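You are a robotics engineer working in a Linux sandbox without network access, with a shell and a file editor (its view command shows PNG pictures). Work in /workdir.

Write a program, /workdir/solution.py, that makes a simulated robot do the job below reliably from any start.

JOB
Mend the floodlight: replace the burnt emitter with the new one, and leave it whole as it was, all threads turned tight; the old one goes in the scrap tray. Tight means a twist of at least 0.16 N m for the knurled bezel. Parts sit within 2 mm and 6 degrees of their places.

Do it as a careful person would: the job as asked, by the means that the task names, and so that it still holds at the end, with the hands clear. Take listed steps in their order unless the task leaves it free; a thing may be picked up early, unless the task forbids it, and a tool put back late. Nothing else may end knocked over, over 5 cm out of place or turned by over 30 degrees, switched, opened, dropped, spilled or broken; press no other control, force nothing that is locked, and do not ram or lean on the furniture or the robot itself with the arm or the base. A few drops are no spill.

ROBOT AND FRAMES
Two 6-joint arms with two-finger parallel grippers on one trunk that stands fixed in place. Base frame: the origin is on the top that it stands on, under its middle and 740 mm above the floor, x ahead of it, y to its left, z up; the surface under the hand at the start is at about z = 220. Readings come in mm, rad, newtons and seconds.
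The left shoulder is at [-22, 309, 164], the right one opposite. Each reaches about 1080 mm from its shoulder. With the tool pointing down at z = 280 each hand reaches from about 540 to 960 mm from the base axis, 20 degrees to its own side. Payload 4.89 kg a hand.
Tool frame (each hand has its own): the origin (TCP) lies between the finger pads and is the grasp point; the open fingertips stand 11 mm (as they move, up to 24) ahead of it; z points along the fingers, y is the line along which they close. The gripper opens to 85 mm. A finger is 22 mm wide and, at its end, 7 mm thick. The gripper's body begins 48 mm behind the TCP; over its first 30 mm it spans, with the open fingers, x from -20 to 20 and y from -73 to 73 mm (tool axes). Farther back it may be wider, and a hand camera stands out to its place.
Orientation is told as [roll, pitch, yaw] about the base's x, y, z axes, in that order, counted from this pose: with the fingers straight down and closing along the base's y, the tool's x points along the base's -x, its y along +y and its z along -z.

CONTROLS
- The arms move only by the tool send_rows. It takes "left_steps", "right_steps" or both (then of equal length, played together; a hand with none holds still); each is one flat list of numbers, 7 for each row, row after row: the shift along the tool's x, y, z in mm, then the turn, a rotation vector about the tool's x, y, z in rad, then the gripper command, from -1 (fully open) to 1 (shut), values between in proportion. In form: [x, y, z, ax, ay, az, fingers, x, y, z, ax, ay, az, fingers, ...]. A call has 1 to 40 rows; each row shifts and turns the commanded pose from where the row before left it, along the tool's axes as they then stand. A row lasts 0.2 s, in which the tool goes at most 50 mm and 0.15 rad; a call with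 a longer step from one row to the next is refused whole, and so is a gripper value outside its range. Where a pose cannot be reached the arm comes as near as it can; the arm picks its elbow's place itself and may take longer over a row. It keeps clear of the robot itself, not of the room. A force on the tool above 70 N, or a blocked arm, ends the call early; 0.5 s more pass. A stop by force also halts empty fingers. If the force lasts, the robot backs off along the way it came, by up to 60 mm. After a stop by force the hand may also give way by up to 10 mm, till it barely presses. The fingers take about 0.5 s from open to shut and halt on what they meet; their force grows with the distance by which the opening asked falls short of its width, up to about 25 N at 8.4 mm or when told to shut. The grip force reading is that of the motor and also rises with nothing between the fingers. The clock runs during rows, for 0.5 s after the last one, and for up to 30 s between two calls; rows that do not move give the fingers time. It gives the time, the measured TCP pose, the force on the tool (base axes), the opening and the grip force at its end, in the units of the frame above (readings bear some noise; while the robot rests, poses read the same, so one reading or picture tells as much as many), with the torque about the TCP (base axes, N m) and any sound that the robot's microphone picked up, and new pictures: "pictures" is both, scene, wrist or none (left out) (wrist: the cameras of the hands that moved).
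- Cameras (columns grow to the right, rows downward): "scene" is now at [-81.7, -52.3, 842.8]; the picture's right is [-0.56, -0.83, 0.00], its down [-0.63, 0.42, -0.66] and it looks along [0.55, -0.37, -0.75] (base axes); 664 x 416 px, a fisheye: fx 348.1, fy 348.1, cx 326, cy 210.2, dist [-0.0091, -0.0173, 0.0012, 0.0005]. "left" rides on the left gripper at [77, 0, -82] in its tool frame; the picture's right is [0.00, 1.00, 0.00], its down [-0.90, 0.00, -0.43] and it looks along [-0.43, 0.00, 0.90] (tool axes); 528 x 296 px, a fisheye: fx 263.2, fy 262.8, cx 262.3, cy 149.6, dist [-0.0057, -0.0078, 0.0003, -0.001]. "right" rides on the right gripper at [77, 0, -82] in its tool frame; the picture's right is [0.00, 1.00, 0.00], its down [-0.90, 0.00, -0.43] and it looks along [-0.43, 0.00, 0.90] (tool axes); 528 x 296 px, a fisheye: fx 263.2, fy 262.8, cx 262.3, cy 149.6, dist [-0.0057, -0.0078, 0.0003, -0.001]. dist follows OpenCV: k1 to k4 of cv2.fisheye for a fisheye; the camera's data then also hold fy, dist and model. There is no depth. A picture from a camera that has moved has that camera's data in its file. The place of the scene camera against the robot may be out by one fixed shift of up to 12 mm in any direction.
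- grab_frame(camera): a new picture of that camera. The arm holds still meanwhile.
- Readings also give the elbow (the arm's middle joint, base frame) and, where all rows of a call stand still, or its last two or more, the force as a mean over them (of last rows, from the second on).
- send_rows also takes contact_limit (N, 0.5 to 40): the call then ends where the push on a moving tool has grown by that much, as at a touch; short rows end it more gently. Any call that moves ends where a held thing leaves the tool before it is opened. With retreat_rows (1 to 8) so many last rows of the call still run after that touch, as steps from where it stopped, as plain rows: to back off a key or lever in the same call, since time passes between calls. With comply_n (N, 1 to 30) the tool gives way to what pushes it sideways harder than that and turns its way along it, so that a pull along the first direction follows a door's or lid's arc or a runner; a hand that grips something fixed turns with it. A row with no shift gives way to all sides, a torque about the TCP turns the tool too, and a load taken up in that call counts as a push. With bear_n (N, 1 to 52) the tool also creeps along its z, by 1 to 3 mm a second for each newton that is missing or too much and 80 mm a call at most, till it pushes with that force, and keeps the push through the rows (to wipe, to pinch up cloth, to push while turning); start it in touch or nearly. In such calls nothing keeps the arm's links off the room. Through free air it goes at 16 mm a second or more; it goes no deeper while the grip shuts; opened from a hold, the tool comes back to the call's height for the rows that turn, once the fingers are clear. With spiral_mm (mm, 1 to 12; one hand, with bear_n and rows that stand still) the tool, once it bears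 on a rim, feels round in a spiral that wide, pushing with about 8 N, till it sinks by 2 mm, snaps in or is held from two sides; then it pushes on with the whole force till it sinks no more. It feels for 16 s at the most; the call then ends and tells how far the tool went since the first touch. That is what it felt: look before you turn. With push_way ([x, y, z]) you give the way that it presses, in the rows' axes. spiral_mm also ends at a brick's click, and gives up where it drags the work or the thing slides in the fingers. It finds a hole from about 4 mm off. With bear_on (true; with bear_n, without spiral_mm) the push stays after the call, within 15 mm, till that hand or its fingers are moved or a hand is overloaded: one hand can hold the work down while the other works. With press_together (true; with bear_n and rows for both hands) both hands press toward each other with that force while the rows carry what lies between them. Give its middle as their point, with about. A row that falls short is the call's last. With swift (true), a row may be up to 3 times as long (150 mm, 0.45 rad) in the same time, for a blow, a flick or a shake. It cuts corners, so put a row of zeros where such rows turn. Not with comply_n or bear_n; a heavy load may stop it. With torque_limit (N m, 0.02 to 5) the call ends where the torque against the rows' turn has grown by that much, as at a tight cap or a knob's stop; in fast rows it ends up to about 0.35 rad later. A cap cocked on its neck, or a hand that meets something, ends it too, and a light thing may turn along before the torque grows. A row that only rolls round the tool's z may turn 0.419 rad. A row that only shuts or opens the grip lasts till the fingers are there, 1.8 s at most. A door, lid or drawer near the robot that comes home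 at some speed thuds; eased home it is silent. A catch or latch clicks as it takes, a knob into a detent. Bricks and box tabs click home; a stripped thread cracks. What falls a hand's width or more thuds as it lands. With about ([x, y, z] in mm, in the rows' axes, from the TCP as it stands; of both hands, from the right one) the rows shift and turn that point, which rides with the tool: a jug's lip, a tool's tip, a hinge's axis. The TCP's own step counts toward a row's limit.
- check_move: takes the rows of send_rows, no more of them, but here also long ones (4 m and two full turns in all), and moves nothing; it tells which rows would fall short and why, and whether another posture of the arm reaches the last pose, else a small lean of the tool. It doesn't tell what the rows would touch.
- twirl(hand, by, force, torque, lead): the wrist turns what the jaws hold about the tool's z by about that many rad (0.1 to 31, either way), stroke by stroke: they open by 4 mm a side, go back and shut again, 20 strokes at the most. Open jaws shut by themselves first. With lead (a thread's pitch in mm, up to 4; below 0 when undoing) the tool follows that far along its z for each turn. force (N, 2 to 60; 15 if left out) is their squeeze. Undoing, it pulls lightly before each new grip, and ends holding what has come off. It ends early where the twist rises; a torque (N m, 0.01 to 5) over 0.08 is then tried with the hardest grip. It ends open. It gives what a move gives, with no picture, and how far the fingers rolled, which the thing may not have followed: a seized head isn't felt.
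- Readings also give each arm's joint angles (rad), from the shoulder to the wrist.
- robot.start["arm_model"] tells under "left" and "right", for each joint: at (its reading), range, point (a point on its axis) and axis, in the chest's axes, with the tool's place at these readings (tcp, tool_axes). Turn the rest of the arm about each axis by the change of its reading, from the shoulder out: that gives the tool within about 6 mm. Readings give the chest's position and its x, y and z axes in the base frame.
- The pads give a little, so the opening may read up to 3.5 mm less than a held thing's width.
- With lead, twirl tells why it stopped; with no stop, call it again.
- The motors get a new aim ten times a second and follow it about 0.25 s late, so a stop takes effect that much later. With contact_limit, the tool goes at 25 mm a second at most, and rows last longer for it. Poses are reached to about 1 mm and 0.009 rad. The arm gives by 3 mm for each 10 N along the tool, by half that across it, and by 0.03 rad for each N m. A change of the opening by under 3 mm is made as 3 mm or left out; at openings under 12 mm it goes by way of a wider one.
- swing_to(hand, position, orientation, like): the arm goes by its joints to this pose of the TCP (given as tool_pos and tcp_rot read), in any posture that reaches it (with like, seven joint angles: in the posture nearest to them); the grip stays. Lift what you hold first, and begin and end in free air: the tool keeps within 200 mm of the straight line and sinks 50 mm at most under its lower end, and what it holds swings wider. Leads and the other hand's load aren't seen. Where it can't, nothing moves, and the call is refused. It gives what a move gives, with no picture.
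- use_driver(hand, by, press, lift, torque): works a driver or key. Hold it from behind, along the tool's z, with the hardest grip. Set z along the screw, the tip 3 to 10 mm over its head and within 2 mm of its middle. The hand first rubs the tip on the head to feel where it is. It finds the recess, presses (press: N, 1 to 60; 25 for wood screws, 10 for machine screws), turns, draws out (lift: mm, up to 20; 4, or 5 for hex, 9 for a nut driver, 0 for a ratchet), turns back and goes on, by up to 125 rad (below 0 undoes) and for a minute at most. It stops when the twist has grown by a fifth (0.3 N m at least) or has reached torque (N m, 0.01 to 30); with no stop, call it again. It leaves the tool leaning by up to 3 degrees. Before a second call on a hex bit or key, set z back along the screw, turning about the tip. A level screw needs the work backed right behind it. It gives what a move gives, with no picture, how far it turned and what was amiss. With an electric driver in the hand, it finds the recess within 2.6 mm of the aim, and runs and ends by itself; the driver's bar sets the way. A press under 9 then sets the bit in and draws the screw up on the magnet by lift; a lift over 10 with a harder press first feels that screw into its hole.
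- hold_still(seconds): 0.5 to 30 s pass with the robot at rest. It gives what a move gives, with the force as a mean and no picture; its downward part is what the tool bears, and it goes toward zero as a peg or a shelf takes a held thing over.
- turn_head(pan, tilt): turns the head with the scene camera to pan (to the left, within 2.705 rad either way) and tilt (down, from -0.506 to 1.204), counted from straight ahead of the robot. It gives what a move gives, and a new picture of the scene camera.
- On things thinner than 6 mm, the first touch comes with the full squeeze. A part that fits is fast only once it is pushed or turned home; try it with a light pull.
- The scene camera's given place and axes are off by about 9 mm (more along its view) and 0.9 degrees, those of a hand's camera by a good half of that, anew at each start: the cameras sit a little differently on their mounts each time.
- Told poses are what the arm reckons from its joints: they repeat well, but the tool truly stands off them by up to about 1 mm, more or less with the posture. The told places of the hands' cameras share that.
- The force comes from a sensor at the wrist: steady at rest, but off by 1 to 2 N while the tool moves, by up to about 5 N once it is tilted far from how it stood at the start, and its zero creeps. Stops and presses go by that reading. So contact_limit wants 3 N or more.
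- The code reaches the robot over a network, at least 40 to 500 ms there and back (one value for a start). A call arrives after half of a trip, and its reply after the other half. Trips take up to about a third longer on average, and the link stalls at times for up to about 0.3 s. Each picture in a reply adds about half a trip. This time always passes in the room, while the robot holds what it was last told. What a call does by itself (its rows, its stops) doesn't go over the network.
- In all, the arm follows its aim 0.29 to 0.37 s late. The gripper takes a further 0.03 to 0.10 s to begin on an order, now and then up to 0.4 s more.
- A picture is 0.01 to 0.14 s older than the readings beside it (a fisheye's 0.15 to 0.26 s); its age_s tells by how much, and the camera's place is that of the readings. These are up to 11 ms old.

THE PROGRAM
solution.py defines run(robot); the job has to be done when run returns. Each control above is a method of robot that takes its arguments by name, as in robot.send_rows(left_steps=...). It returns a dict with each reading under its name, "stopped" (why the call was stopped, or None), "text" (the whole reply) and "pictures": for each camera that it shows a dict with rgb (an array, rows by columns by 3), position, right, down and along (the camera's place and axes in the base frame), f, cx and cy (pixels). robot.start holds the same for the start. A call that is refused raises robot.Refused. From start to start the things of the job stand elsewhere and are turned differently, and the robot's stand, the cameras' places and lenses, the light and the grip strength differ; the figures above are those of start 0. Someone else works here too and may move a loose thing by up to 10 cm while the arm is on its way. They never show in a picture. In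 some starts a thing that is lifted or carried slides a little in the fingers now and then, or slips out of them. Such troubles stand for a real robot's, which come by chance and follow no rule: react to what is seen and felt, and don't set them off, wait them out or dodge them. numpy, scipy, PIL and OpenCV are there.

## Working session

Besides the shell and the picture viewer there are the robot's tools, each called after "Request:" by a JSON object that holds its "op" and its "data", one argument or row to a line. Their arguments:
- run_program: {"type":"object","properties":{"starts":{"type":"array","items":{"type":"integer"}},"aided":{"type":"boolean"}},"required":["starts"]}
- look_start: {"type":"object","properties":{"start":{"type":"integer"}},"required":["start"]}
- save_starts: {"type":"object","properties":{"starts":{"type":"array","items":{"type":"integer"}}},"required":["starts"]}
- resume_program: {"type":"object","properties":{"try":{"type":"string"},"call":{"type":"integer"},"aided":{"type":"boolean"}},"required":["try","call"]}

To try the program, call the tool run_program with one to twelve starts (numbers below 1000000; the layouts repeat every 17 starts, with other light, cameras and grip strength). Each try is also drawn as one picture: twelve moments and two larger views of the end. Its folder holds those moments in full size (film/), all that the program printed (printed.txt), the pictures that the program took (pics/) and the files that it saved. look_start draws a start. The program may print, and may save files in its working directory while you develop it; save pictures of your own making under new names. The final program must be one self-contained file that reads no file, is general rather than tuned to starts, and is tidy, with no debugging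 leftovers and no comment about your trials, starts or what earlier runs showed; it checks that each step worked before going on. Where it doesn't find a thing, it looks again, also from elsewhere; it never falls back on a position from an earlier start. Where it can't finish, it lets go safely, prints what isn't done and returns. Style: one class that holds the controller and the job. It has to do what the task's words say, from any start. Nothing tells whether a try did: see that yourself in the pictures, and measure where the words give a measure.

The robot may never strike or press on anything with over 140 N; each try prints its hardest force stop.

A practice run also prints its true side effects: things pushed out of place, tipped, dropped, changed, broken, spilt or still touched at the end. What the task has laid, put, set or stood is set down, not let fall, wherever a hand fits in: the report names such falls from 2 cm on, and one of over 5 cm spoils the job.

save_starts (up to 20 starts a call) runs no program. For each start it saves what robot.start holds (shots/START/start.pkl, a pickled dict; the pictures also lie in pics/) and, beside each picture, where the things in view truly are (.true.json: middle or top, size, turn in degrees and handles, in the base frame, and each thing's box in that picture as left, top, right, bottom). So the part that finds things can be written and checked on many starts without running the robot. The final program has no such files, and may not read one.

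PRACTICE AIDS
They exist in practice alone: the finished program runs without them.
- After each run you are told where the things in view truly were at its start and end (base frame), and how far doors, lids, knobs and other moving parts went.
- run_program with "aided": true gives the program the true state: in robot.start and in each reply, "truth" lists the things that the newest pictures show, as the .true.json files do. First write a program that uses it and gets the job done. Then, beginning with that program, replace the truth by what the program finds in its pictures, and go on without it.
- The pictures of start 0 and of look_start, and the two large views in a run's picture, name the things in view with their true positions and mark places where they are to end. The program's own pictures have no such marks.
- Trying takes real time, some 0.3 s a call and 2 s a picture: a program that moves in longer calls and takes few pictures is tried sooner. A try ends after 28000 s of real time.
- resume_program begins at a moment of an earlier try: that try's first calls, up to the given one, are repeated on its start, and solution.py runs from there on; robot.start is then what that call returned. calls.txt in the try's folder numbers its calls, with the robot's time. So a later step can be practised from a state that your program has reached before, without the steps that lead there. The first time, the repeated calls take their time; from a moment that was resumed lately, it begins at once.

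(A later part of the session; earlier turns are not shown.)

Request:
{"op": "run_program", "data": {
  "starts": [11],
  "aided": true
}}

```text
start 11: the program ran to its end; ended at 678 s after 387 calls; force stops 0; side effects: none; picture: runs/028_start11/film.png
truly, at the start (base frame, mm): floodlight housing middle [186.0, -135.0, 39.0], turned -92.0 degrees; emitter middle [156.0, -301.0, 8.0], turned 16.0 degrees; lens plate middle [186.0, -135.0, 78.0], turned -92.0 degrees; knurled bezel middle [186.0, -135.0, 72.0], turned -92.0 degrees; burnt emitter middle [186.0, -135.0, 77.0], turned -92.0 degrees; flood scrap top [280.0, -317.0, 4.0], turned -74.0 degrees; leaflet middle [471.0, -198.0, 133.0], turned -87.0 degrees; leaflet middle [487.0, 290.0, 133.0], turned -90.0 degrees; ribbed block middle [248.0, -30.0, 8.0], turned -90.0 degrees; scrap tray middle [280.0, -317.0, 14.0], turned -74.0 degrees
truly, at the end (base frame, mm): floodlight housing middle [179.0, -144.0, 39.0], turned -93.0 degrees; emitter middle [179.0, -144.0, 76.0], turned 87.0 degrees; lens plate middle [179.0, -144.0, 77.0], turned 87.0 degrees; knurled bezel middle [179.0, -144.0, 71.0], turned 152.0 degrees; burnt emitter middle [283.0, -317.0, 12.0], turned -90.0 degrees; flood scrap top [280.0, -317.0, 4.0], turned -74.0 degrees; ribbed block middle [138.0, -30.0, 8.0], turned -90.0 degrees; ribbed block middle [248.0, -30.0, 8.0], turned -90.0 degrees; white keypad middle [28.0, -105.0, 8.0], turned -89.0 degrees; scrap tray middle [280.0, -317.0, 14.0], turned -74.0 degrees; leaflet middle [471.0, -198.0, 133.0], turned -87.0 degrees
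truly, parts that move: brown mailer right inner wall turns from 90 (shut) to 0 (open) degrees: 0 at the start, 0 to 0 on the way, 0 at the end; brown mailer right back ear turns from 90 (shut) to 0 (open) degrees: 0 at the start, 0 to 0 on the way, 0 at the end
s housing_in([1], 12) -> True <[ 176.9 -141.3    0. ] y-91.3 t0.0>
#312 p57 503s look_past_load() -> view <[  0.   -1.1 -28.3] y101.6 t0.5>
#312 p57 503s housing_in([2], 0) -> True <[ 176.8 -141.4    0. ] y-91.0 t0.0>
#316 p57 516s touch_down(<[ 177.7 -140.8   88.3] y-35.0 t179.5>) -> 0.65 z89.0 F[-0.1, -1.3, 0.3] T0.03 w59.3
#318 p57 519s seat(bezel) -> None 
#326 p59 529s housing_in([2], 18) -> True <[ 176.5 -140.7    0. ] y-91.0 t0.0>
#326 p59 529s locate(bezel) -> <[ 176.4 -140.6   60.3] y-91.0 t0.6> flo[178,-141,39]-91/0 knu[178,-141,76]-107/0 len[179,-141,78]89/0 bur[283,-317,12]-90/0 emi[179,-141,77]89/0
#332 p61 537s housing_in([2], 18) -> True <[ 176.6 -140.7    0. ] y-91.0 t0.0>
#336 p62 545s housing_in([1], 6) -> True <[ 176.8 -140.6    0. ] y-91.2 t0.0>
#339 p62 552s press_rim(1.20, 28) -> 0.02 z113.4 F[1.3, 6.1, 27.1] T0.0 w44.9
#340 p62 560s turn_rim(4.90, 0.15, 28) -> False z112.2 F[-2.5, 3.6, 29.0] T0.05 w44.4 rise 3.90 yaw -3.70
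#345 p63 572s housing_in([1], 6) -> True <[ 176.7 -141.1    0. ] y-91.3 t0.0>
#348 p63 578s press_rim(1.20, 28) -> 0.04 z112.3 F[-2.3, 2.6, 26.2] T-0.01 w44.4
#349 p63 586s turn_rim(4.90, 0.15, 28) -> False z111.1 F[0.5, 0.6, 25.9] T0.06 w43.9 rise 2.80 yaw -3.70
#354 p64 598s housing_in([1], 6) -> True <[ 177.  -141.7    0. ] y-91.5 t0.0>
#357 p64 604s press_rim(1.20, 28) -> 0.03 z111.0 F[-1.6, 2.9, 28.5] T0.02 w44.4
#358 p64 612s turn_rim(4.90, 0.15, 28) -> False z109.6 F[0.4, 0.2, 28.4] T0.04 w44.4 rise 1.30 yaw -3.70
#363 p65 624s housing_in([1], 6) -> True <[ 176.7 -141.5    0. ] y-91.8 t0.0>
#366 p65 631s press_rim(1.20, 28) -> 0.03 z110.1 F[-2.1, 2.7, 29.5] T0.03 w44.9
#367 p65 639s turn_rim(4.90, 0.15, 28) -> False z108.5 F[-0.1, 0.1, 27.7] T0.03 w44.4 rise 0.20 yaw -3.70
#372 p66 650s housing_in([1], 6) -> True <[ 176.8 -141.8    0. ] y-91.5 t0.0>
#375 p66 658s press_rim(1.20, 28) -> 0.03 z108.6 F[0.1, 6.0, 27.2] T0.01 w44.4
#376 p66 660s turn_rim(4.90, 0.15, 28) -> True z109.0 F[-2.2, -0.8, 2.5] T-0.02 w42.5 rise 0.70 yaw 0.30
#377 p66 662s screw_down() -> None 
#380 p67 664s housing_in([1], 6) -> True <[ 177.1 -142.8    0. ] y-92.9 t0.0>
#383 p67 672s press_rim(1.20, 45) -> 0.02 z108.2 F[-0.6, 9.7, 45.5] T-0.1 w46.3
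#384 p67 673s turn_rim(0.07, 0.03, 45) -> False z108.2 F[-1.9, 6.7, 44.9] T0.45 w46.3 rise -0.10 yaw 1.14
The bezel took 0.43 N m.
The floodlight is mended.
calls 387 checks 98 pics 67 flo[179,-143,39]-93/0 knu[179,-143,71]155/0 len[179,-143,77]87/0 bur[283,-317,12]-90/0 emi[179,-143,76]87/0
```

```bash
cd /workdir && ls && wc -l src/* && cat runs/028_start11/printed.txt | cut -c1-220
```

```text
P14.pkl
P14b.pkl
__pycache__
base_dev.py
build.sh
collect.py
crop.py
data.py
exp.py
geo.py
last.sh
lib.py
mont.py
mounts.pkl
pics
runs
shots
solution.py
src
start0
summ.py
t1.py
t2.py
t3.py
t4.py
t5.py
t6.py
t7.py
v
vis0.py
  100 src/a_geometry.py
  116 src/b_shapes.py
  244 src/c_vision.py
   91 src/d_bench.py
  197 src/e_motion.py
  153 src/f_looking.py
  299 src/g_job.py
   54 src/z_dev.py
 1254 total
#11 p3 24s survey(False) -> [3] 
#29 p9 47s find_floodlight() -> None <[ 183.9 -134.2    0. ] y88.0 t0.0> mount [-2.4  1.2  7.9] [ 0.1  0.7 -0.2]
#35 p11 57s housing_in([2], 18) -> True <[ 184.1 -134.2    0. ] y88.0 t0.0>
#54 p12 70s housing_in([1], 6) -> True <[ 183.7 -134.     0. ] y88.3 t0.0>
#57 p12 77s press_rim(-3.70, 45) -> 0.02 z108.3 F[-8.1, 7.5, 46.0] T0.09 w46.1
#58 p12 81s turn_rim(-0.80, 0.06, 45) -> False z108.6 F[-2.5, 1.2, 44.9] T-0.05 w45.6 rise 0.30 yaw -2.91
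#63 p13 87s housing_in([1], 6) -> True <[ 184.1 -133.7    0. ] y88.4 t0.0>
#66 p13 94s press_rim(-3.70, 28) -> 0.02 z109.0 F[-3.7, 3.6, 28.5] T0.04 w44.9
#67 p13 101s turn_rim(-4.90, 0.26, 28) -> False z110.0 F[0.5, 9.5, 29.5] T-0.04 w44.9 rise 1.70 yaw 1.20
#72 p14 113s housing_in([1], 6) -> True <[ 183.6 -133.9    0. ] y88.6 t0.0>
#75 p14 120s press_rim(-3.70, 28) -> 0.01 z110.2 F[-3.5, 2.5, 28.8] T0.02 w44.9
#76 p14 126s turn_rim(-4.90, 0.26, 28) -> False z111.1 F[1.6, 7.4, 29.2] T-0.05 w44.9 rise 2.80 yaw 1.20
#81 p15 138s housing_in([1], 6) -> True <[ 183.7 -134.6    0. ] y88.4 t0.0>
#84 p15 145s press_rim(-3.70, 28) -> 0.02 z111.5 F[-3.9, 3.5, 28.3] T0.06 w44.9
#85 p15 151s turn_rim(-4.90, 0.26, 28) -> False z112.4 F[2.7, 11.3, 29.4] T-0.04 w45.1 rise 4.10 yaw 1.20
#90 p16 163s housing_in([1], 6) -> True <[ 183.3 -135.5    0. ] y88.5 t0.0>
#93 p16 170s press_rim(-3.70, 28) -> 0.03 z112.4 F[-3.8, 3.3, 28.7] T0.07 w44.9
#94 p16 176s turn_rim(-4.90, 0.26, 28) -> True z114.0 F[0.4, 0.5, 2.2] T0.0 w42.7 rise 5.70 yaw -0.24
#95 p16 177s unscrew() -> None 
#102 p18 185s housing_in([2], 18) -> True <[ 183.6 -136.     0. ] y88.9 t0.0>
#102 p18 185s locate(bezel) -> <[ 183.5 -136.    60.5] y88.9 t0.7> flo[185,-136,39]-92/0 knu[185,-137,76]-86/0 len[185,-137,78]-92/0 bur[185,-137,77]-92/0 emi[156,-301,8]16/0
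#110 p19 198s close_on(bezel, <[ 183.5 -136.    60.5] y88.9 t0.7>) -> None z89.4 F[0.3, -0.2, 2.5] T0.01 w60.0
#111 p19 200s ease_up() -> None z94.4 F[0.3, -0.5, -0.5] T0.0 w60.0
#111 p19 200s take(bezel) -> None 
#115 p20 206s look_past_load() -> view <[  0.9  -1.5 -28. ] y-159.5 t1.3>
#118 p20 216s touch_down(<[ 295.9 -174.9   28. ] y-18.5 t178.7>) -> 1.31 z29.3 F[0.0, -0.5, 0.1] T0.02 w60.0
#121 p20 221s stand(<[ 294. -174.    0.] y68.8 t0.0>) -> True 
#121 p20 221s set_aside() -> None 
#129 p22 231s housing_in([2], 18) -> True <[ 183.1 -135.8    0. ] y88.5 t0.0>
#129 p22 231s locate(lens plate) -> <[ 183.2 -135.8   72.5] y88.8 t0.6> flo[185,-136,39]-92/0 knu[296,-174,16]-107/0 len[185,-137,78]-92/0 bur[185,-137,77]-92/0 emi[156,-301,8]16/0
#137 p23 243s close_on(lens plate, <[ 183.2 -135.8   72.5] y88.8 t0.6>) -> None z95.6 F[0.3, -0.9, -0.6] T0.01 w47.5
#139 p24 246s ease_up() -> None z101.7 F[0.1, -1.2, -0.6] T-0.02 w47.5
#140 p25 246s take(lens plate) -> None 
#144 p26 252s look_past_load() -> view <[  0.1  -0.4 -23. ] y119.5 t1.2>
#147 p26 263s touch_down(<[203.7  60.4  23. ] y19.7 t178.8>) -> 1.31 z24.3 F[0.5, -0.9, 0.4] T0.04 w47.5
#150 p26 267s stand(<[204.  60.   0.] y88.6 t0.0>) -> True 
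#150 p26 267s set_aside() -> None 
#160 p29 281s survey(False) -> [3] 
#160 p29 281s locate_tray() -> None 
#166 p31 289s housing_in([2], 18) -> True <[ 183.1 -135.7    0. ] y88.1 t0.0>
#166 p31 289s locate(burnt emitter) -> <[ 183.2 -135.9   68.8] y-92.6 t0.6> flo[185,-136,39]-92/0 knu[296,-174,16]-107/0 len[206,60,6]-92/0 bur[185,-137,76]-92/0 emi[156,-301,8]16/0
#174 p32 302s close_on(burnt emitter, <[ 183.2 -135.9   68.8] y-92.6 t0.6>) -> None z97.4 F[1.2, -1.0, 0.5] T0.03 w7.9
#175 p32 304s ease_up() -> None z103.4 F[0.0, -0.8, -0.7] T0.0 w7.9
#175 p32 304s take(burnt emitter) -> None 
#179 p33 310s look_past_load() -> view <[ -0.5  -0.8 -28.5] y-23.3 t0.8>
#181 p33 319s touch_down(<[ 282.9 -316.4   32.5] y-69.7 t179.2>) -> -0.07 z32.4 F[0.2, -1.1, 0.6] T0.03 w7.9
#184 p33 324s stand(<[ 281.9 -315.9    4. ] y-92.9 t0.0>) -> True 
#191 p35 332s locate(burnt emitter) -> <[ 280.8 -316.5    3.4] y89.7 t0.4> flo[185,-136,39]-92/0 knu[296,-174,16]-107/0 len[206,60,6]-92/0 bur[283,-317,12]-90/0 emi[156,-301,8]16/0
#191 p35 332s scrap() -> None 
#200 p38 342s survey(False) -> [3] 
#206 p40 357s locate(new emitter) -> <[ 154.2 -300.3    0.4] y16.4 t0.8> flo[185,-136,39]-92/0 knu[296,-174,16]-107/0 len[206,60,6]-92/0 bur[283,-317,12]-90/0 emi[156,-301,8]16/0
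#220 p41 372s close_on(new emitter, <[ 154.2 -300.3    0.4] y16.4 t0.8>) -> None z29.2 F[0.3, -0.5, 0.4] T0.03 w7.9
#221 p41 374s ease_up() -> None z35.2 F[0.2, -0.9, -0.5] T0.0 w7.9
#221 p41 374s take(new emitter) -> None 
#225 p42 380s look_past_load() -> view <[ -3.   -0.6 -26.7] y129.0 t0.2>
#225 p42 380s housing_in([1], 12) -> True <[ 182.9 -136.     0. ] y-91.5 t0.0>
#227 p43 383s look_past_load() -> view <[ -2.6  -0.3 -27.2] y129.2 t0.2>
#227 p43 383s housing_in([2], 0) -> True <[ 183.  -135.9    0. ] y-91.6 t0.0>
#231 p43 393s touch_down(<[ 185.  -137.3   96.7] y-52.4 t179.8>) -> 1.62 z98.3 F[0.5, -0.6, 0.6] T0.03 w7.9
#233 p43 395s seat(new emitter) -> None 
#241 p45 405s housing_in([2], 18) -> True <[ 176.8 -141.1    0. ] y-91.0 t0.0>
#241 p45 405s locate(new emitter) -> <[ 177.  -141.    69.6] y-90.9 t0.5> flo[178,-142,39]-91/0 knu[296,-174,16]-107/0 len[206,60,6]-92/0 bur[283,-317,12]-90/0 emi[179,-142,77]89/0
#247 p47 414s locate(lens plate) -> <[204.   60.5   0.2] y88.0 t0.2> flo[178,-142,39]-91/0 knu[296,-174,16]-107/0 len[206,60,6]-92/0 bur[283,-317,12]-90/0 emi[179,-142,77]89/0
#270 p48 431s close_on(lens plate, <[204.   60.5   0.2] y88.0 t0.2>) -> None z23.7 F[0.2, -0.3, 0.6] T0.02 w47.5
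#271 p48 433s ease_up() -> None z29.4 F[0.4, -0.7, -0.8] T0.01 w47.5
#271 p48 433s take(lens plate) -> None 
#275 p49 442s look_past_load() -> view <[  3.7   0.2 -23.2] y119.5 t0.7>
#275 p49 442s housing_in([1], 12) -> True <[ 176.8 -141.1    0. ] y-91.0 t0.0>
#277 p50 445s look_past_load() -> view <[  3.9   0.1 -23.7] y119.9 t0.7>
#277 p50 445s housing_in([2], 0) -> True <[ 176.6 -141.1    0. ] y-90.8 t0.0>
#281 p50 456s touch_down(<[ 180.3 -143.1   96.2] y168.4 t179.3>) -> -0.59 z95.6 F[-0.2, -0.8, 0.4] T0.04 w47.5
#283 p50 458s seat(lens plate) -> None 
#291 p52 468s housing_in([2], 18) -> True <[ 176.9 -141.     0. ] y-91.1 t0.0>
#291 p52 468s locate(lens plate) -> <[ 177.1 -140.9   72.3] y-91.3 t0.1> flo[178,-142,39]-91/0 knu[296,-174,16]-107/0 len[179,-142,78]88/0 bur[283,-317,12]-90/0 emi[179,-142,77]89/0
#297 p54 476s locate(bezel) -> <[ 294.7 -173.4    0.5] y29.9 t0.5> flo[178,-142,39]-91/0 knu[296,-174,16]-107/0 len[179,-142,78]88/0 bur[283,-317,12]-90/0 emi[179,-142,77]89/0
#305 p55 493s close_on(bezel, <[ 294.7 -173.4    0.5] y29.9 t0.5>) -> None z28.7 F[1.1, -0.6, -0.3] T0.02 w59.3
#306 p55 495s ease_up() -> None z34.0 F[0.9, -0.8, -1.2] T-0.01 w59.3
#306 p55 495s take(bezel) -> None 
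#310 p56 500s look_past_load() -> view <[  0.1  -0.7 -28.4] y94.7 t0.5>
#310 p56 500s housing_in([1], 12) -> True <[ 176.9 -141.3    0. ] y-91.3 t0.0>
#312 p57 503s look_past_load() -> view <[  0.   -1.1 -28.3] y101.6 t0.5>
#312 p57 503s housing_in([2], 0) -> True <[ 176.8 -141.4    0. ] y-91.0 t0.0>
#316 p57 516s touch_down(<[ 177.7 -140.8   88.3] y-35.0 t179.5>) -> 0.65 z89.0 F[-0.1, -1.3, 0.3] T0.03 w59.3
#318 p57 519s seat(bezel) -> None 
#326 p59 529s housing_in([2], 18) -> True <[ 176.5 -140.7    0. ] y-91.0 t0.0>
#326 p59 529s locate(bezel) -> <[ 176.4 -140.6   60.3] y-91.0 t0.6> flo[178,-141,39]-91/0 knu[178,-141,76]-107/0 len[179,-141,78]89/0 bur[283,-317,12]-90/0 emi[179,-141,77]89/0
#332 p61 537s housing_in([2], 18) -> True <[ 176.6 -140.7    0. ] y-91.0 t0.0>
#336 p62 545s housing_in([1], 6) -> True <[ 176.8 -140.6    0. ] y-91.2 t0.0>
#339 p62 552s press_rim(1.20, 28) -> 0.02 z113.4 F[1.3, 6.1, 27.1] T0.0 w44.9
#340 p62 560s turn_rim(4.90, 0.15, 28) -> False z112.2 F[-2.5, 3.6, 29.0] T0.05 w44.4 rise 3.90 yaw -3.70
#345 p63 572s housing_in([1], 6) -> True <[ 176.7 -141.1    0. ] y-91.3 t0.0>
#348 p63 578s press_rim(1.20, 28) -> 0.04 z112.3 F[-2.3, 2.6, 26.2] T-0.01 w44.4
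#349 p63 586s turn_rim(4.90, 0.15, 28) -> False z111.1 F[0.5, 0.6, 25.9] T0.06 w43.9 rise 2.80 yaw -3.70
#354 p64 598s housing_in([1], 6) -> True <[ 177.  -141.7    0. ] y-91.5 t0.0>
#357 p64 604s press_rim(1.20, 28) -> 0.03 z111.0 F[-1.6, 2.9, 28.5] T0.02 w44.4
#358 p64 612s turn_rim(4.90, 0.15, 28) -> False z109.6 F[0.4, 0.2, 28.4] T0.04 w44.4 rise 1.30 yaw -3.70
#363 p65 624s housing_in([1], 6) -> True <[ 176.7 -141.5    0. ] y-91.8 t0.0>
#366 p65 631s press_rim(1.20, 28) -> 0.03 z110.1 F[-2.1, 2.7, 29.5] T0.03 w44.9
#367 p65 639s turn_rim(4.90, 0.15, 28) -> False z108.5 F[-0.1, 0.1, 27.7] T0.03 w44.4 rise 0.20 yaw -3.70
#372 p66 650s housing_in([1], 6) -> True <[ 176.8 -141.8    0. ] y-91.5 t0.0>
#375 p66 658s press_rim(1.20, 28) -> 0.03 z108.6 F[0.1, 6.0, 27.2] T0.01 w44.4
#376 p66 660s turn_rim(4.90, 0.15, 28) -> True z109.0 F[-2.2, -0.8, 2.5] T-0.02 w42.5 rise 0.70 yaw 0.30
#377 p66 662s screw_down() -> None 
#380 p67 664s housing_in([1], 6) -> True <[ 177.1 -142.8    0. ] y-92.9 t0.0>
#383 p67 672s press_rim(1.20, 45) -> 0.02 z108.2 F[-0.6, 9.7, 45.5] T-0.1 w46.3
#384 p67 673s turn_rim(0.07, 0.03, 45) -> False z108.2 F[-1.9, 6.7, 44.9] T0.45 w46.3 rise -0.10 yaw 1.14
The bezel took 0.43 N m.
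The floodlight is mended.
calls 387 checks 98 pics 67 flo[179,-143,39]-93/0 knu[179,-143,71]155/0 len[179,-143,77]87/0 bur[283,-317,12]-90/0 emi[179,-143,76]87/0
```

```bash
cd /workdir && cat src/a_geometry.py src/b_shapes.py
```

```text
"""Mends the floodlight with the left arm, guided by the left hand's camera.

Lengths are in mm, angles in rad, forces in N. Poses are 4 x 4 matrices in the base frame.
A part's frame has its origin in the middle of its underside, z along its axis and x along
the line through the two pins.
"""

from collections import namedtuple
from itertools import product

import cv2
import numpy as np
from scipy import ndimage
from scipy.optimize import least_squares
from scipy.spatial.transform import Rotation

# ---------------------------------------------------------------------------- poses

DOWN = np.diag([-1.0, 1.0, -1.0, 1.0])
WRIST_MIDDLE = -1.4  # the yaw in the middle of the left wrist's range over the bench


def rigid(position=(0, 0, 0), turn=(0, 0, 0)):
    pose = np.eye(4)
    pose[:3, :3] = Rotation.from_rotvec(turn).as_matrix()
    pose[:3, 3] = position
    return pose


def standing(x, y, z, yaw=0.0):
    return rigid((x, y, z), (0, 0, yaw))


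def hand_at(x, y, z, yaw, pitch=0.0):
    """A tool pose with the fingers down; a positive pitch raises the camera's side."""
    return standing(x, y, z, yaw) @ rigid(turn=(0, pitch, 0)) @ DOWN


def raised(pose, height):
    return rigid((0, 0, height)) @ pose


def backed(tool, gap):
    """The tool pose, drawn back along the fingers."""
    return tool @ rigid((0, 0, -gap))


def inverse(pose):
    return np.linalg.inv(pose)


def apply(pose, points):
    return np.asarray(points) @ pose[:3, :3].T + pose[:3, 3]


def turn_of(pose):
    return Rotation.from_matrix(pose[:3, :3]).as_rotvec()


def wrap(angle, period=2 * np.pi):
    return (angle + period / 2) % period - period / 2


def yaw_of(pose):
    return np.arctan2(pose[1, 0] - pose[0, 1], pose[0, 0] + pose[1, 1])


def tilt_of(pose):
    return np.arccos(np.clip(pose[2, 2], -1, 1))


def apart(a, b):
    """The level distance between two poses."""
    return np.linalg.norm(a[:2, 3] - b[:2, 3])


def tool_numbers(tool):
    """A tool pose as position, lean and yaw, which blend without winding up the wrist."""
    yaw = WRIST_MIDDLE + wrap(yaw_of(tool @ DOWN) - WRIST_MIDDLE)
    lean = turn_of(tool @ DOWN @ standing(0, 0, 0, -yaw))
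    return np.array([*tool[:3, 3], *lean[:2], yaw])


def tool_from(numbers):
    return rigid(numbers[:3], (*numbers[3:5], 0)) @ hand_at(0, 0, 0, numbers[5])


def between(start, goal, step, angle):
    """The tool poses after start up to goal, at most a step and an angle from each other."""
    a, b = tool_numbers(start), tool_numbers(goal)
    count = int(max(np.linalg.norm((b - a)[:3]) / step, np.linalg.norm((b - a)[3:]) / angle)) + 1
    return [tool_from(numbers) for numbers in np.linspace(a, b, count + 1)[1:]]


def rows_through(poses):
    """The shift and turn from each pose to the next, along the tool's axes."""
    steps = [inverse(a) @ b for a, b in zip(poses, poses[1:])]
    return [[*step[:3, 3], *turn_of(step)] for step in steps]


# ---------------------------------------------------------------------------- shapes

# edges: rows of point and direction. solids: upright tubes (x, y, inner, outer, bottom, top)
# that hide edges; their outlines count as edges too.
Shape = namedtuple("Shape", "edges solids")


def circle(radius, z, x=0.0, y=0.0):
    angles = np.linspace(0, 2 * np.pi, int(10 + 2.6 * radius), endpoint=False)
    cos, sin, zero = np.cos(angles), np.sin(angles), 0 * angles
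    return np.column_stack([x + radius * cos, y + radius * sin, z + zero, -sin, cos, zero])


def line(start, end, gap=2.0):
    along = np.subtract(end, start)
    length = np.linalg.norm(along)
    count = int(length / gap) + 1
    points = start + np.outer((np.arange(count) + 0.5) / count, along)
    return np.column_stack([points, np.tile(along / length, (count, 1))])


def rectangle(x0, x1, y0, y1, z):
    corners = [(x0, y0, z), (x1, y0, z), (x1, y1, z), (x0, y1, z)]
    return np.vstack([line(corners[i - 1], corners[i]) for i in range(4)])


def stacked(*layers):
    """One shape made of (shape, height) pairs."""
    return Shape(np.vstack([shape.edges + (0, 0, z, 0, 0, 0) for shape, z in layers]),
                 np.vstack([shape.solids + (0, 0, 0, 0, z, z) for shape, z in layers]))


PINS = [(17.0, 0.0), (-17.0, 0.0)]
LEDS = list(product((9.55, -9.55), repeat=2))
ORANGE_CHIP = (-4.0, 19.3, 3.6)

HOUSING_SHAPE = Shape(
    np.vstack([rectangle(-32.8, 32.8, -27.8, 27.8, 1.5),
               rectangle(30.5, 32.5, -10.5, 10.5, 40), rectangle(-32.5, -30.5, -10.5, 10.5, 40),
               circle(29, 53), circle(25.1, 64), circle(19.5, 69.5),
               *[circle(1.35, 77.2, *pin) for pin in PINS]]),
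    np.array([(0, 0, 0, 29, 6, 53), (0, 0, 0, 25.1, 53, 64), (0, 0, 0, 19.5, 64, 69.5),
              *[(*pin, 0, 1.35, 69.5, 77.2) for pin in PINS]]))
EMITTER_SHAPE = Shape(
    np.vstack([circle(23, 3), circle(3.9, 15), *[circle(1.9, 3, *pin) for pin in PINS],
               *[circle(3.55, 3.4, *led) for led in LEDS]]),
    np.array([(0, 0, 0, 23, 0, 3), (0, 0, 0, 3.9, 3, 15)]))
LENS_SHAPE = Shape(
    np.vstack([circle(24, 11), circle(24, 0), circle(4.6, 11),
               *[circle(1.9, 11, *pin) for pin in PINS], *[circle(7.75, 11, *led) for led in LEDS]]),
    np.array([(0, 0, 0, 24, 0, 11)]))
BEZEL_SHAPE = Shape(
    np.vstack([circle(22, 31.5), circle(29.7, 31.5), circle(29.7, 0), circle(26, 0)]),
    np.array([(0, 0, 26, 29.7, 0, 28), (0, 0, 22, 29.7, 28, 31.5)]))

# seat: the height of its underside on the housing. width: where the fingers take it.
# depth: the TCP's height over its underside in that grip. opening: of the fingers going in.
Part = namedtuple("Part", "name radius height seat width depth opening")
HOUSING = Part("housing", 44, 78, 0, 58, 0, 85)
BURNT = Part("burnt emitter", 23, 15, 69.5, 8, 29, 24)
NEW = Part("new emitter", 23, 15, 69.5, 8, 29, 24)
LENS = Part("lens plate", 24, 11, 72.5, 48, 23, 62)
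BEZEL = Part("bezel", 30, 32, 56, 60, 28, 74)
SHAPES = {HOUSING: HOUSING_SHAPE, BURNT: EMITTER_SHAPE, NEW: EMITTER_SHAPE,
          LENS: LENS_SHAPE, BEZEL: BEZEL_SHAPE}


def visible_edges(shape, eye):
    """The edges and outlines of a shape that show from a point in its frame."""
    edges = [shape.edges]
    for x, y, _, radius, bottom, top in shape.solids:
        way = np.arctan2(eye[1] - y, eye[0] - x)
        spread = np.arccos(min(radius / (np.hypot(eye[0] - x, eye[1] - y) + 1e-6), 1))
        if spread > 0.5 and top - bottom > 5:
            for angle in (way - spread, way + spread):
                foot = (x + radius * np.cos(angle), y + radius * np.sin(angle))
                edges.append(line((*foot, bottom), (*foot, top), 3.0 if radius > 5 else 1.3))
    edges = np.vstack(edges)
    points, rays = edges[:, :3], eye - edges[:, :3] + 1e-9
    hidden = np.zeros(len(edges), bool)
    for x, y, inner, outer, bottom, top in shape.solids:
        ends = (np.array([[bottom + 0.3], [top - 0.3]]) - points[:, 2]) / rays[:, 2]
        first, last = np.maximum(ends.min(0), 0), np.minimum(ends.max(0), 1)
        offset, level = points[:, :2] - (x, y), rays[:, :2]
        nearest = np.clip(-(offset * level).sum(1) / (level * level).sum(1), first, last)
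        radii = np.linalg.norm(offset + np.array([nearest, first, last])[..., None] * level, axis=2)
        hidden |= (last > first) & (radii[0] < outer - 0.3) & (radii[1:].max(0) > inner + 0.3)
    return edges[~hidden]


def fingertip(opening):
    """How far the fingertips stand ahead of the TCP."""
    return np.sqrt(57 ** 2 - (opening / 2 - 6) ** 2) - 33


def box(xs, ys, zs):
    return np.array(list(product(*[np.linspace(*ends, 4) for ends in (xs, ys, zs)])))


def finger_boxes(opening):
    tip, half = fingertip(opening), opening / 2
    boxes = [box((-11, 11), (half, half + 8), (tip - 38, tip)),
             box((-11, 11), (half + 2, half + 17), (tip - 50, tip - 22)),
             box((-16, 16), (half, half + 32), (-70, tip - 46))]
    return boxes + [points * (1, -1, 1) for points in boxes]


def hand_points(opening):
    palm, camera = box((-38, 38), (-45, 45), (-150, -75)), box((45, 100), (-45, 45), (-110, -62))
    return np.vstack(finger_boxes(opening) + [palm, camera])


def body_points(part):
    return SHAPES[part].edges[::2, :3]
```

```bash
cd /workdir && cat src/c_vision.py src/d_bench.py
```

```text
# ---------------------------------------------------------------------------- vision

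# camera: its pose (x right, y down, z along). lines: the direction of the edge at each pixel,
# as a doubled angle. clear: 1 at the pixels that the hand doesn't cover.
View = namedtuple("View", "camera optics image lines clear")


def project(view, points):
    local = (points - view.camera[:3, 3]) @ view.camera[:3, :3]
    across = np.hypot(local[..., 0], local[..., 1]) + 1e-9
    angle = np.arctan2(across, local[..., 2])
    focal, centre, distortion = view.optics
    bent = angle * np.polyval([*distortion[::-1], 1], np.minimum(angle, 1.5) ** 2)
    return local[..., :2] * (bent / across)[..., None] * focal + centre


def pixel_rates(view, points):
    """How the pixel of each point moves with it, per mm along the base's axes."""
    return np.stack([project(view, points + 0.5 * way) - project(view, points - 0.5 * way)
                     for way in np.eye(3)], axis=-1)


def sample(image, pixels):
    pixels = pixels.astype(np.float32)
    return cv2.remap(image, pixels[..., 0], pixels[..., 1], cv2.INTER_LINEAR)


def faint(colours):
    """The contrast per pixel that grain and soft shadows reach at these colours."""
    return 3.0 + 0.025 * colours.mean(-1)


def edge_directions(image):
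    down, right = np.gradient(image, axis=(0, 1))
    xx, yy, xy = (right * right).sum(-1), (down * down).sum(-1), (right * down).sum(-1)
    return np.dstack([xx - yy, 2 * xy]) / (xx + yy + faint(image) ** 2)[..., None]


def make_view(picture, mount):
    camera = np.eye(4)
    camera[:3] = np.column_stack([picture[key] for key in ("right", "down", "along", "position")])
    optics = (np.array([picture["f"], picture.get("fy", picture["f"])]),
              np.array([picture["cx"], picture["cy"]]), list(picture.get("dist", [0])))
    image = cv2.GaussianBlur(picture["rgb"].astype(np.float32), (0, 0), 0.7)
    return View(camera @ mount, optics, image, edge_directions(image), np.ones(image.shape[:2], np.float32))


def remounted(views, mount):
    return [view._replace(camera=view.camera @ mount) for view in views]


def covered(view, clouds, margin=3):
    """The view without its border and without what the hulls of these point clouds hide."""
    free = np.ones_like(view.clear)
    for points in clouds:
        cv2.fillConvexPoly(free, cv2.convexHull(project(view, points).astype(np.int32)), 0)
    free = cv2.erode(free, np.ones((2 * margin + 1, 2 * margin + 1), np.uint8), borderValue=0)
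    return view._replace(lines=view.lines * free[..., None], clear=view.clear * free)


def edges_in(view, shape, pose):
    """The points, pixels and pixel normals of the shape's edges that the view should show."""
    edges = visible_edges(shape, apply(inverse(pose), view.camera[:3, 3]))
    points = apply(pose, edges[:, :3])
    pixels = project(view, points)
    along = project(view, points + 0.1 * edges[:, 3:] @ pose[:3, :3].T) - pixels
    normals = along[:, ::-1] * (1, -1) / (np.linalg.norm(along, axis=1, keepdims=True) + 1e-9)
    shown = sample(view.clear, pixels[None])[0] > 0.99
    return points[shown], pixels[shown], normals[shown]


def doubled(normals):
    return np.column_stack([normals[:, 0] ** 2 - normals[:, 1] ** 2, 2 * normals.prod(1)])


def scores(views, shape, pose, shifts):
    """For each small shift of the pose, how well the pictures bear out the edges (up to 1)."""
    total, count = np.zeros(len(shifts)), 0
    for view in views:
        points, pixels, normals = edges_in(view, shape, pose)
        if len(points):
            moved = pixels + np.einsum("nij,kj->kni", pixel_rates(view, points), shifts)
            total += np.einsum("kni,ni->k", sample(view.lines, moved), doubled(normals))
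            count += len(points)
    return total / max(count, 0.4 * len(shape.edges))


def support(views, shape, pose):
    return scores(views, shape, pose, np.zeros((1, 3)))[0]


def best_poses(views, shape, poses, span, step):
    """Each pose at its best level shift within the span, the best first."""
    ticks = np.arange(-(span // step), span // step + 1) * step
    shifts = np.array(list(product(ticks, ticks, [0])))
    blurred = []
    for view in views:
        blur = 0.5 * step * view.optics[0][0] / np.linalg.norm((view.camera - poses[0])[:3, 3])
        blurred.append(view._replace(lines=cv2.GaussianBlur(view.lines, (0, 0), blur)))
    table = np.array([scores(blurred, shape, pose, shifts) for pose in poses])
    return [rigid(shifts[table[i].argmax()]) @ poses[i] for i in np.argsort(-table.max(1))]


def edge_offsets(view, pixels, normals, reach):
    """How far along each normal the nearest clear edge lies, and how clear it is."""
    steps = np.arange(-reach - 1, reach + 1.1, 0.25)
    profile = sample(view.image, pixels[:, None] + steps[:, None] * normals[:, None])
    slope = np.linalg.norm(profile[:, 4:] - profile[:, :-4], axis=2)
    before, middle, after, steps = slope[:, :-2], slope[:, 1:-1], slope[:, 2:], steps[3:-3]
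    peaks = middle * ((middle >= before) & (middle > after))
    best = np.arange(len(pixels)), (peaks * np.exp(-(steps / reach) ** 2)).argmax(1)
    fine = (before - after)[best] / np.minimum((before + after - 2 * middle)[best], -1e-6)
    contrast = (peaks[best] / (1.5 * faint(profile.mean(1)))) ** 2
    return steps[best[1]] + 0.125 * np.clip(fine, -1, 1), contrast / (1 + contrast)


def fit(views, shape, pose, leeway, mount_leeway=(0, 0), reaches=(4, 3, 2, 2, 1.5, 1.5)):
    """Fits a shape's pose to the edges in the views, and the camera's mount if that has leeway.

    leeway tells how far the pose may be out: level, in height, in tilt and in yaw;
    mount_leeway in place and in angle. Gives the pose and the correction of the mount.
    """
    spread = np.concatenate([np.repeat(leeway, (2, 1, 2, 1)), np.repeat(mount_leeway, 3)])
    stiffness = 1 / (spread + 1e-6) ** 2
    change, mount = np.zeros(12), np.eye(4)
    for reach in reaches:
        measured = []
        for view in remounted(views, mount):
            points, pixels, normals = edges_in(view, shape, pose)
            if len(points):
                rate = np.einsum("ni,nij->nj", normals, pixel_rates(view, points))
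                eye, axes = view.camera[:3, 3], view.camera[:3, :3]
                measured.append(np.column_stack([
                    rate, np.cross(points - pose[:3, 3], rate),
                    -rate @ axes, -np.cross(points - eye, rate) @ axes,
                    *edge_offsets(view, pixels, normals, reach)]))
        if not measured:
            break
        measured = np.vstack(measured)
        rates, offsets, clarity = measured[:, :12], measured[:, 12], measured[:, 13]
        step = np.zeros(12)
        for _ in range(8):
            weighted = rates.T * clarity / (1 + ((offsets - rates @ step) / (0.3 * reach)) ** 2)
            step = np.linalg.solve(weighted @ rates + np.diag(stiffness),
                                   weighted @ offsets - stiffness * change)
        change += step
        pose = rigid(pose[:3, 3] + step[:3], step[3:6]) @ rigid(turn=turn_of(pose))
        mount = mount @ rigid(step[6:9], step[9:])
    return pose, mount


STANDING = (5, 0.3, 0, 0.2)  # the leeway of a thing that stands flat at a known height
LYING = (5, 5, 0.2, 0.2)  # of a thing in any pose
SEATED = (1, 2, 0.03, 0.05)  # of a part on the housing
HELD = (1, 1, 0.02, 0.1)  # of a part in the fingers


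def spins(pose, count=18):
    return [pose @ standing(0, 0, 0, yaw) for yaw in np.arange(count) * np.pi / count]


def best_fit(views, shape, poses, leeway):
    fitted = [fit(views, shape, pose, leeway)[0] for pose in poses]
    return max(fitted, key=lambda pose: support(views, shape, pose))


def match_standing(views, shape, guess, span):
    """The pose of a shape that stands within the span of the guess, at the guess's height."""
    pose = best_poses(views, shape, spins(guess, 6), span, 3.0)[0]
    return best_fit(views, shape, best_poses(views, shape, spins(pose), 3, 1.5)[:4], STANDING)


def resting_poses(part, place, steepest):
    """Poses of a part that rests on or just over that point, tilted by up to the steepest angle."""
    poses = []
    for tilt in np.arange(0, steepest + 0.01, np.pi / 12):
        count = int(22 * np.sin(tilt)) + 1
        for way in np.arange(count) * 2 * np.pi / count:
            pose = rigid(turn=tilt * np.array([np.cos(way), np.sin(way), 0]))
            middle = apply(pose, (0, 0, part.height / 2))
            lowest = apply(pose, SHAPES[part].edges[:, :3])[:, 2].min()
            poses += [rigid(place + np.array([*-middle[:2], gap - lowest])) @ pose for gap in (1, 9, 17)]
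    return poses


def match_lying(views, part, place, steepest):
    """The pose of a part that lies near the place, flat or leaning on something."""
    shape = SHAPES[part]
    points, ways = shape.edges[:, :3], shape.edges[:, 3:]
    coaxial = shape._replace(edges=shape.edges[np.abs((points * ways).sum(1)) < 1e-6])
    rough = best_poses(views, coaxial, resting_poses(part, place, steepest), 15, 3.0)[:8]
    rough = [fit(views, coaxial, pose, LYING)[0] for pose in rough]
    return best_fit(views, shape, [best_poses(views, shape, spins(pose), 0, 2.0)[0] for pose in rough], LYING)


def calibrate(views, shape, guess):
    """The correction of the camera's mount that makes all views agree on one standing shape."""
    points = shape.edges[::10, :3]
    seen = []
    for view in views:
        alone = best_poses([view], shape, [guess], 21, 1.5)[0]
        seen.append(project(view, apply(fit([view], shape, alone, (5, 3, 0.02, 0.03))[0], points)))

    def misses(values):
        moved = apply(guess @ standing(*values[6:8], 0, values[8]), points)
        mount = rigid(values[:3], values[3:6] / 100)
        return np.concatenate([(project(view, moved) - pixels).ravel()
                               for view, pixels in zip(remounted(views, mount), seen)] + [0.3 * values[:6]])

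    values = least_squares(misses, np.zeros(9), loss="soft_l1").x
    mount = rigid(values[:3], values[3:6] / 100)
    views = remounted(views, mount)
    pose = match_standing(views, shape, guess @ standing(*values[6:8], 0, values[8]), 3)
    return mount @ fit(views, shape, standing(*pose[:2, 3], 0, yaw_of(pose)), (5, 0, 0, 0.2), (5, 0.02))[1]


def colour_at(views, pose, points):
    """The mean colour at these points of a part, over the views that show them."""
    colours = []
    for view in views:
        pixels = project(view, apply(pose, points))[None]
        colours.append(sample(view.image, pixels)[sample(view.clear, pixels) > 0.99])
    return np.vstack(colours + [np.zeros((1, 3))]).sum(0) / max(sum(map(len, colours)), 1)


def by_its_mark(views, pose):
    """An emitter's pose, half turned if need be, so that its one orange chip lies toward +y."""
    both = [pose, pose @ standing(0, 0, 0, np.pi)]
    return max(both, key=lambda turned: colour_at(views, turned, [ORANGE_CHIP]) @ (1, 0, -1))


def nearest_half_turn(pose, earlier):
    """Of the two poses that look alike, the one that is turned like the earlier one."""
    return pose if pose[:3, 0] @ earlier[:3, 0] >= 0 else pose @ standing(0, 0, 0, np.pi)


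def stub_is_gone(before, after, lens):
    """Whether the emitter's stub, which shows in the lens plate's middle, stayed behind in a lift."""
    cap = np.vstack([circle(radius, 12)[:, :3] for radius in (0.8, 1.8, 2.6)])
    pixels = project(before, apply(lens, cap))[None]
    first, second = (sample(view.image, pixels).mean((0, 1)) for view in (before, after))
    return np.log((first[1] + 4) / (second[1] + 4)) > 0.25


# ---------------------------------------------------------------------------- the bench

CELL = 1.5
BENCH = np.stack(np.meshgrid(np.arange(-30, 375, CELL), np.arange(-570, 400, CELL), indexing="ij"), -1)
TRAY_SIZE = np.array([130.0, 100.0])
TRAY_FLOOR, TRAY_RIM = 4.0, 28.0
TRAY_SHAPE = Shape(rectangle(-65, 65, -50, 50, TRAY_RIM), np.zeros((0, 6)))


def cell_of(points):
    cells = np.rint((np.asarray(points)[..., :2] - BENCH[0, 0]) / CELL).astype(int)
    return tuple(np.moveaxis(np.clip(cells, 0, np.subtract(BENCH.shape[:2], 1)), -1, 0))


def around(place, radius):
    return np.linalg.norm(BENCH - place[:2], axis=2) < radius


def from_above(view, z):
    """The picture laid on the level plane at that height, and the cells that it shows well."""
    points = np.dstack([BENCH, np.full(BENCH.shape[:2], z)])
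    pixels = project(view, points)
    rays = view.camera[:3, 3] - points
    steep = rays[..., 2] > 0.6 * np.linalg.norm(rays, axis=2)
    return sample(view.image, pixels), steep & (sample(view.clear, pixels) > 0.99)


def tints(colours, bench):
    """Brightness, redness and blueness against the bench's colour, on a log scale."""
    red, green, blue = np.moveaxis(np.log((colours + 6) / (bench + 6)), -1, 0)
    return np.stack([green, red - green, blue - green], -1)


def tint_map(view, z):
    colours, shown = from_above(view, z)
    return tints(colours, np.median(colours[shown], axis=0)), shown


def ring_places(views, radii, z, count):
    """The places where circles of these radii at that height show best, the best first."""
    ticks = np.arange(-24, 25) * CELL
    x, y = np.meshgrid(ticks, ticks, indexing="ij")
    ring = sum(np.exp(-(np.hypot(x, y) - radius) ** 2 / 4) for radius in radii)
    angle = 2 * np.arctan2(x, y)
    total, seen = 0, 0
    for view in views:
        colours, shown = from_above(view, z)
        lines = edge_directions(colours) * shown[..., None]
        match = sum(cv2.filter2D(lines[..., i], -1, ring * wave(angle) / ring.sum())
                    for i, wave in enumerate((np.cos, np.sin)))
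        total, seen = total + shown * ndimage.maximum_filter(match, 5), seen + shown
    match = ndimage.gaussian_filter(total / (seen + 0.3), 1.5)
    peaks = np.argwhere(match == ndimage.maximum_filter(match, 21))
    return [BENCH[tuple(cell)] for cell in peaks[np.argsort(-match[tuple(peaks.T)])[:count]]]


def clutter_map(views):
    """The cells that no view shows as bare bench."""
    bare = np.zeros(BENCH.shape[:2], bool)
    for view in views:
        colours, shown = from_above(view, 0)
        tint = ndimage.gaussian_filter(tint_map(view, 0)[0], (1, 1, 0))
        edges = np.linalg.norm(edge_directions(cv2.GaussianBlur(colours, (0, 0), 0.8)), axis=2) > 0.6
        odd = edges | (np.linalg.norm(tint[..., 1:], axis=2) > 0.13) | (tint[..., 0] < -0.8)
        bare |= ndimage.binary_opening(shown & ~odd, np.ones((7, 7)))
    return ~ndimage.binary_opening(bare, np.ones((11, 11)))


def find_tray(views):
    """The pose of the red tray, with x along its length, or None."""
    votes, seen = 0, 0
    for view in views:
        tint, shown = tint_map(view, TRAY_RIM)
        votes, seen = votes + (shown & (tint[..., 1] > 0.45)), seen + shown
    red = ndimage.binary_opening(votes > 0.6 * seen, np.ones((3, 3)))
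    labels, count = ndimage.label(red)
    if count:
        cells = BENCH[labels == 1 + np.bincount(labels[red] - 1).argmax()]
        middle, size, degrees = cv2.minAreaRect(cells.astype(np.float32))
        if np.abs(np.sort(size)[::-1] - TRAY_SIZE).max() < 18:
            return standing(*middle, 0, np.radians(degrees + 90 * (size[0] < size[1])))
    return None


def is_bare(view, place):
    """Whether the view shows no edge on the bench around the place."""
    colours, shown = from_above(view, 0)
    edges = np.linalg.norm(edge_directions(colours), axis=2) > 0.75
    return (edges & ndimage.binary_erosion(shown, iterations=3) & around(place, 42)).sum() < 15
```

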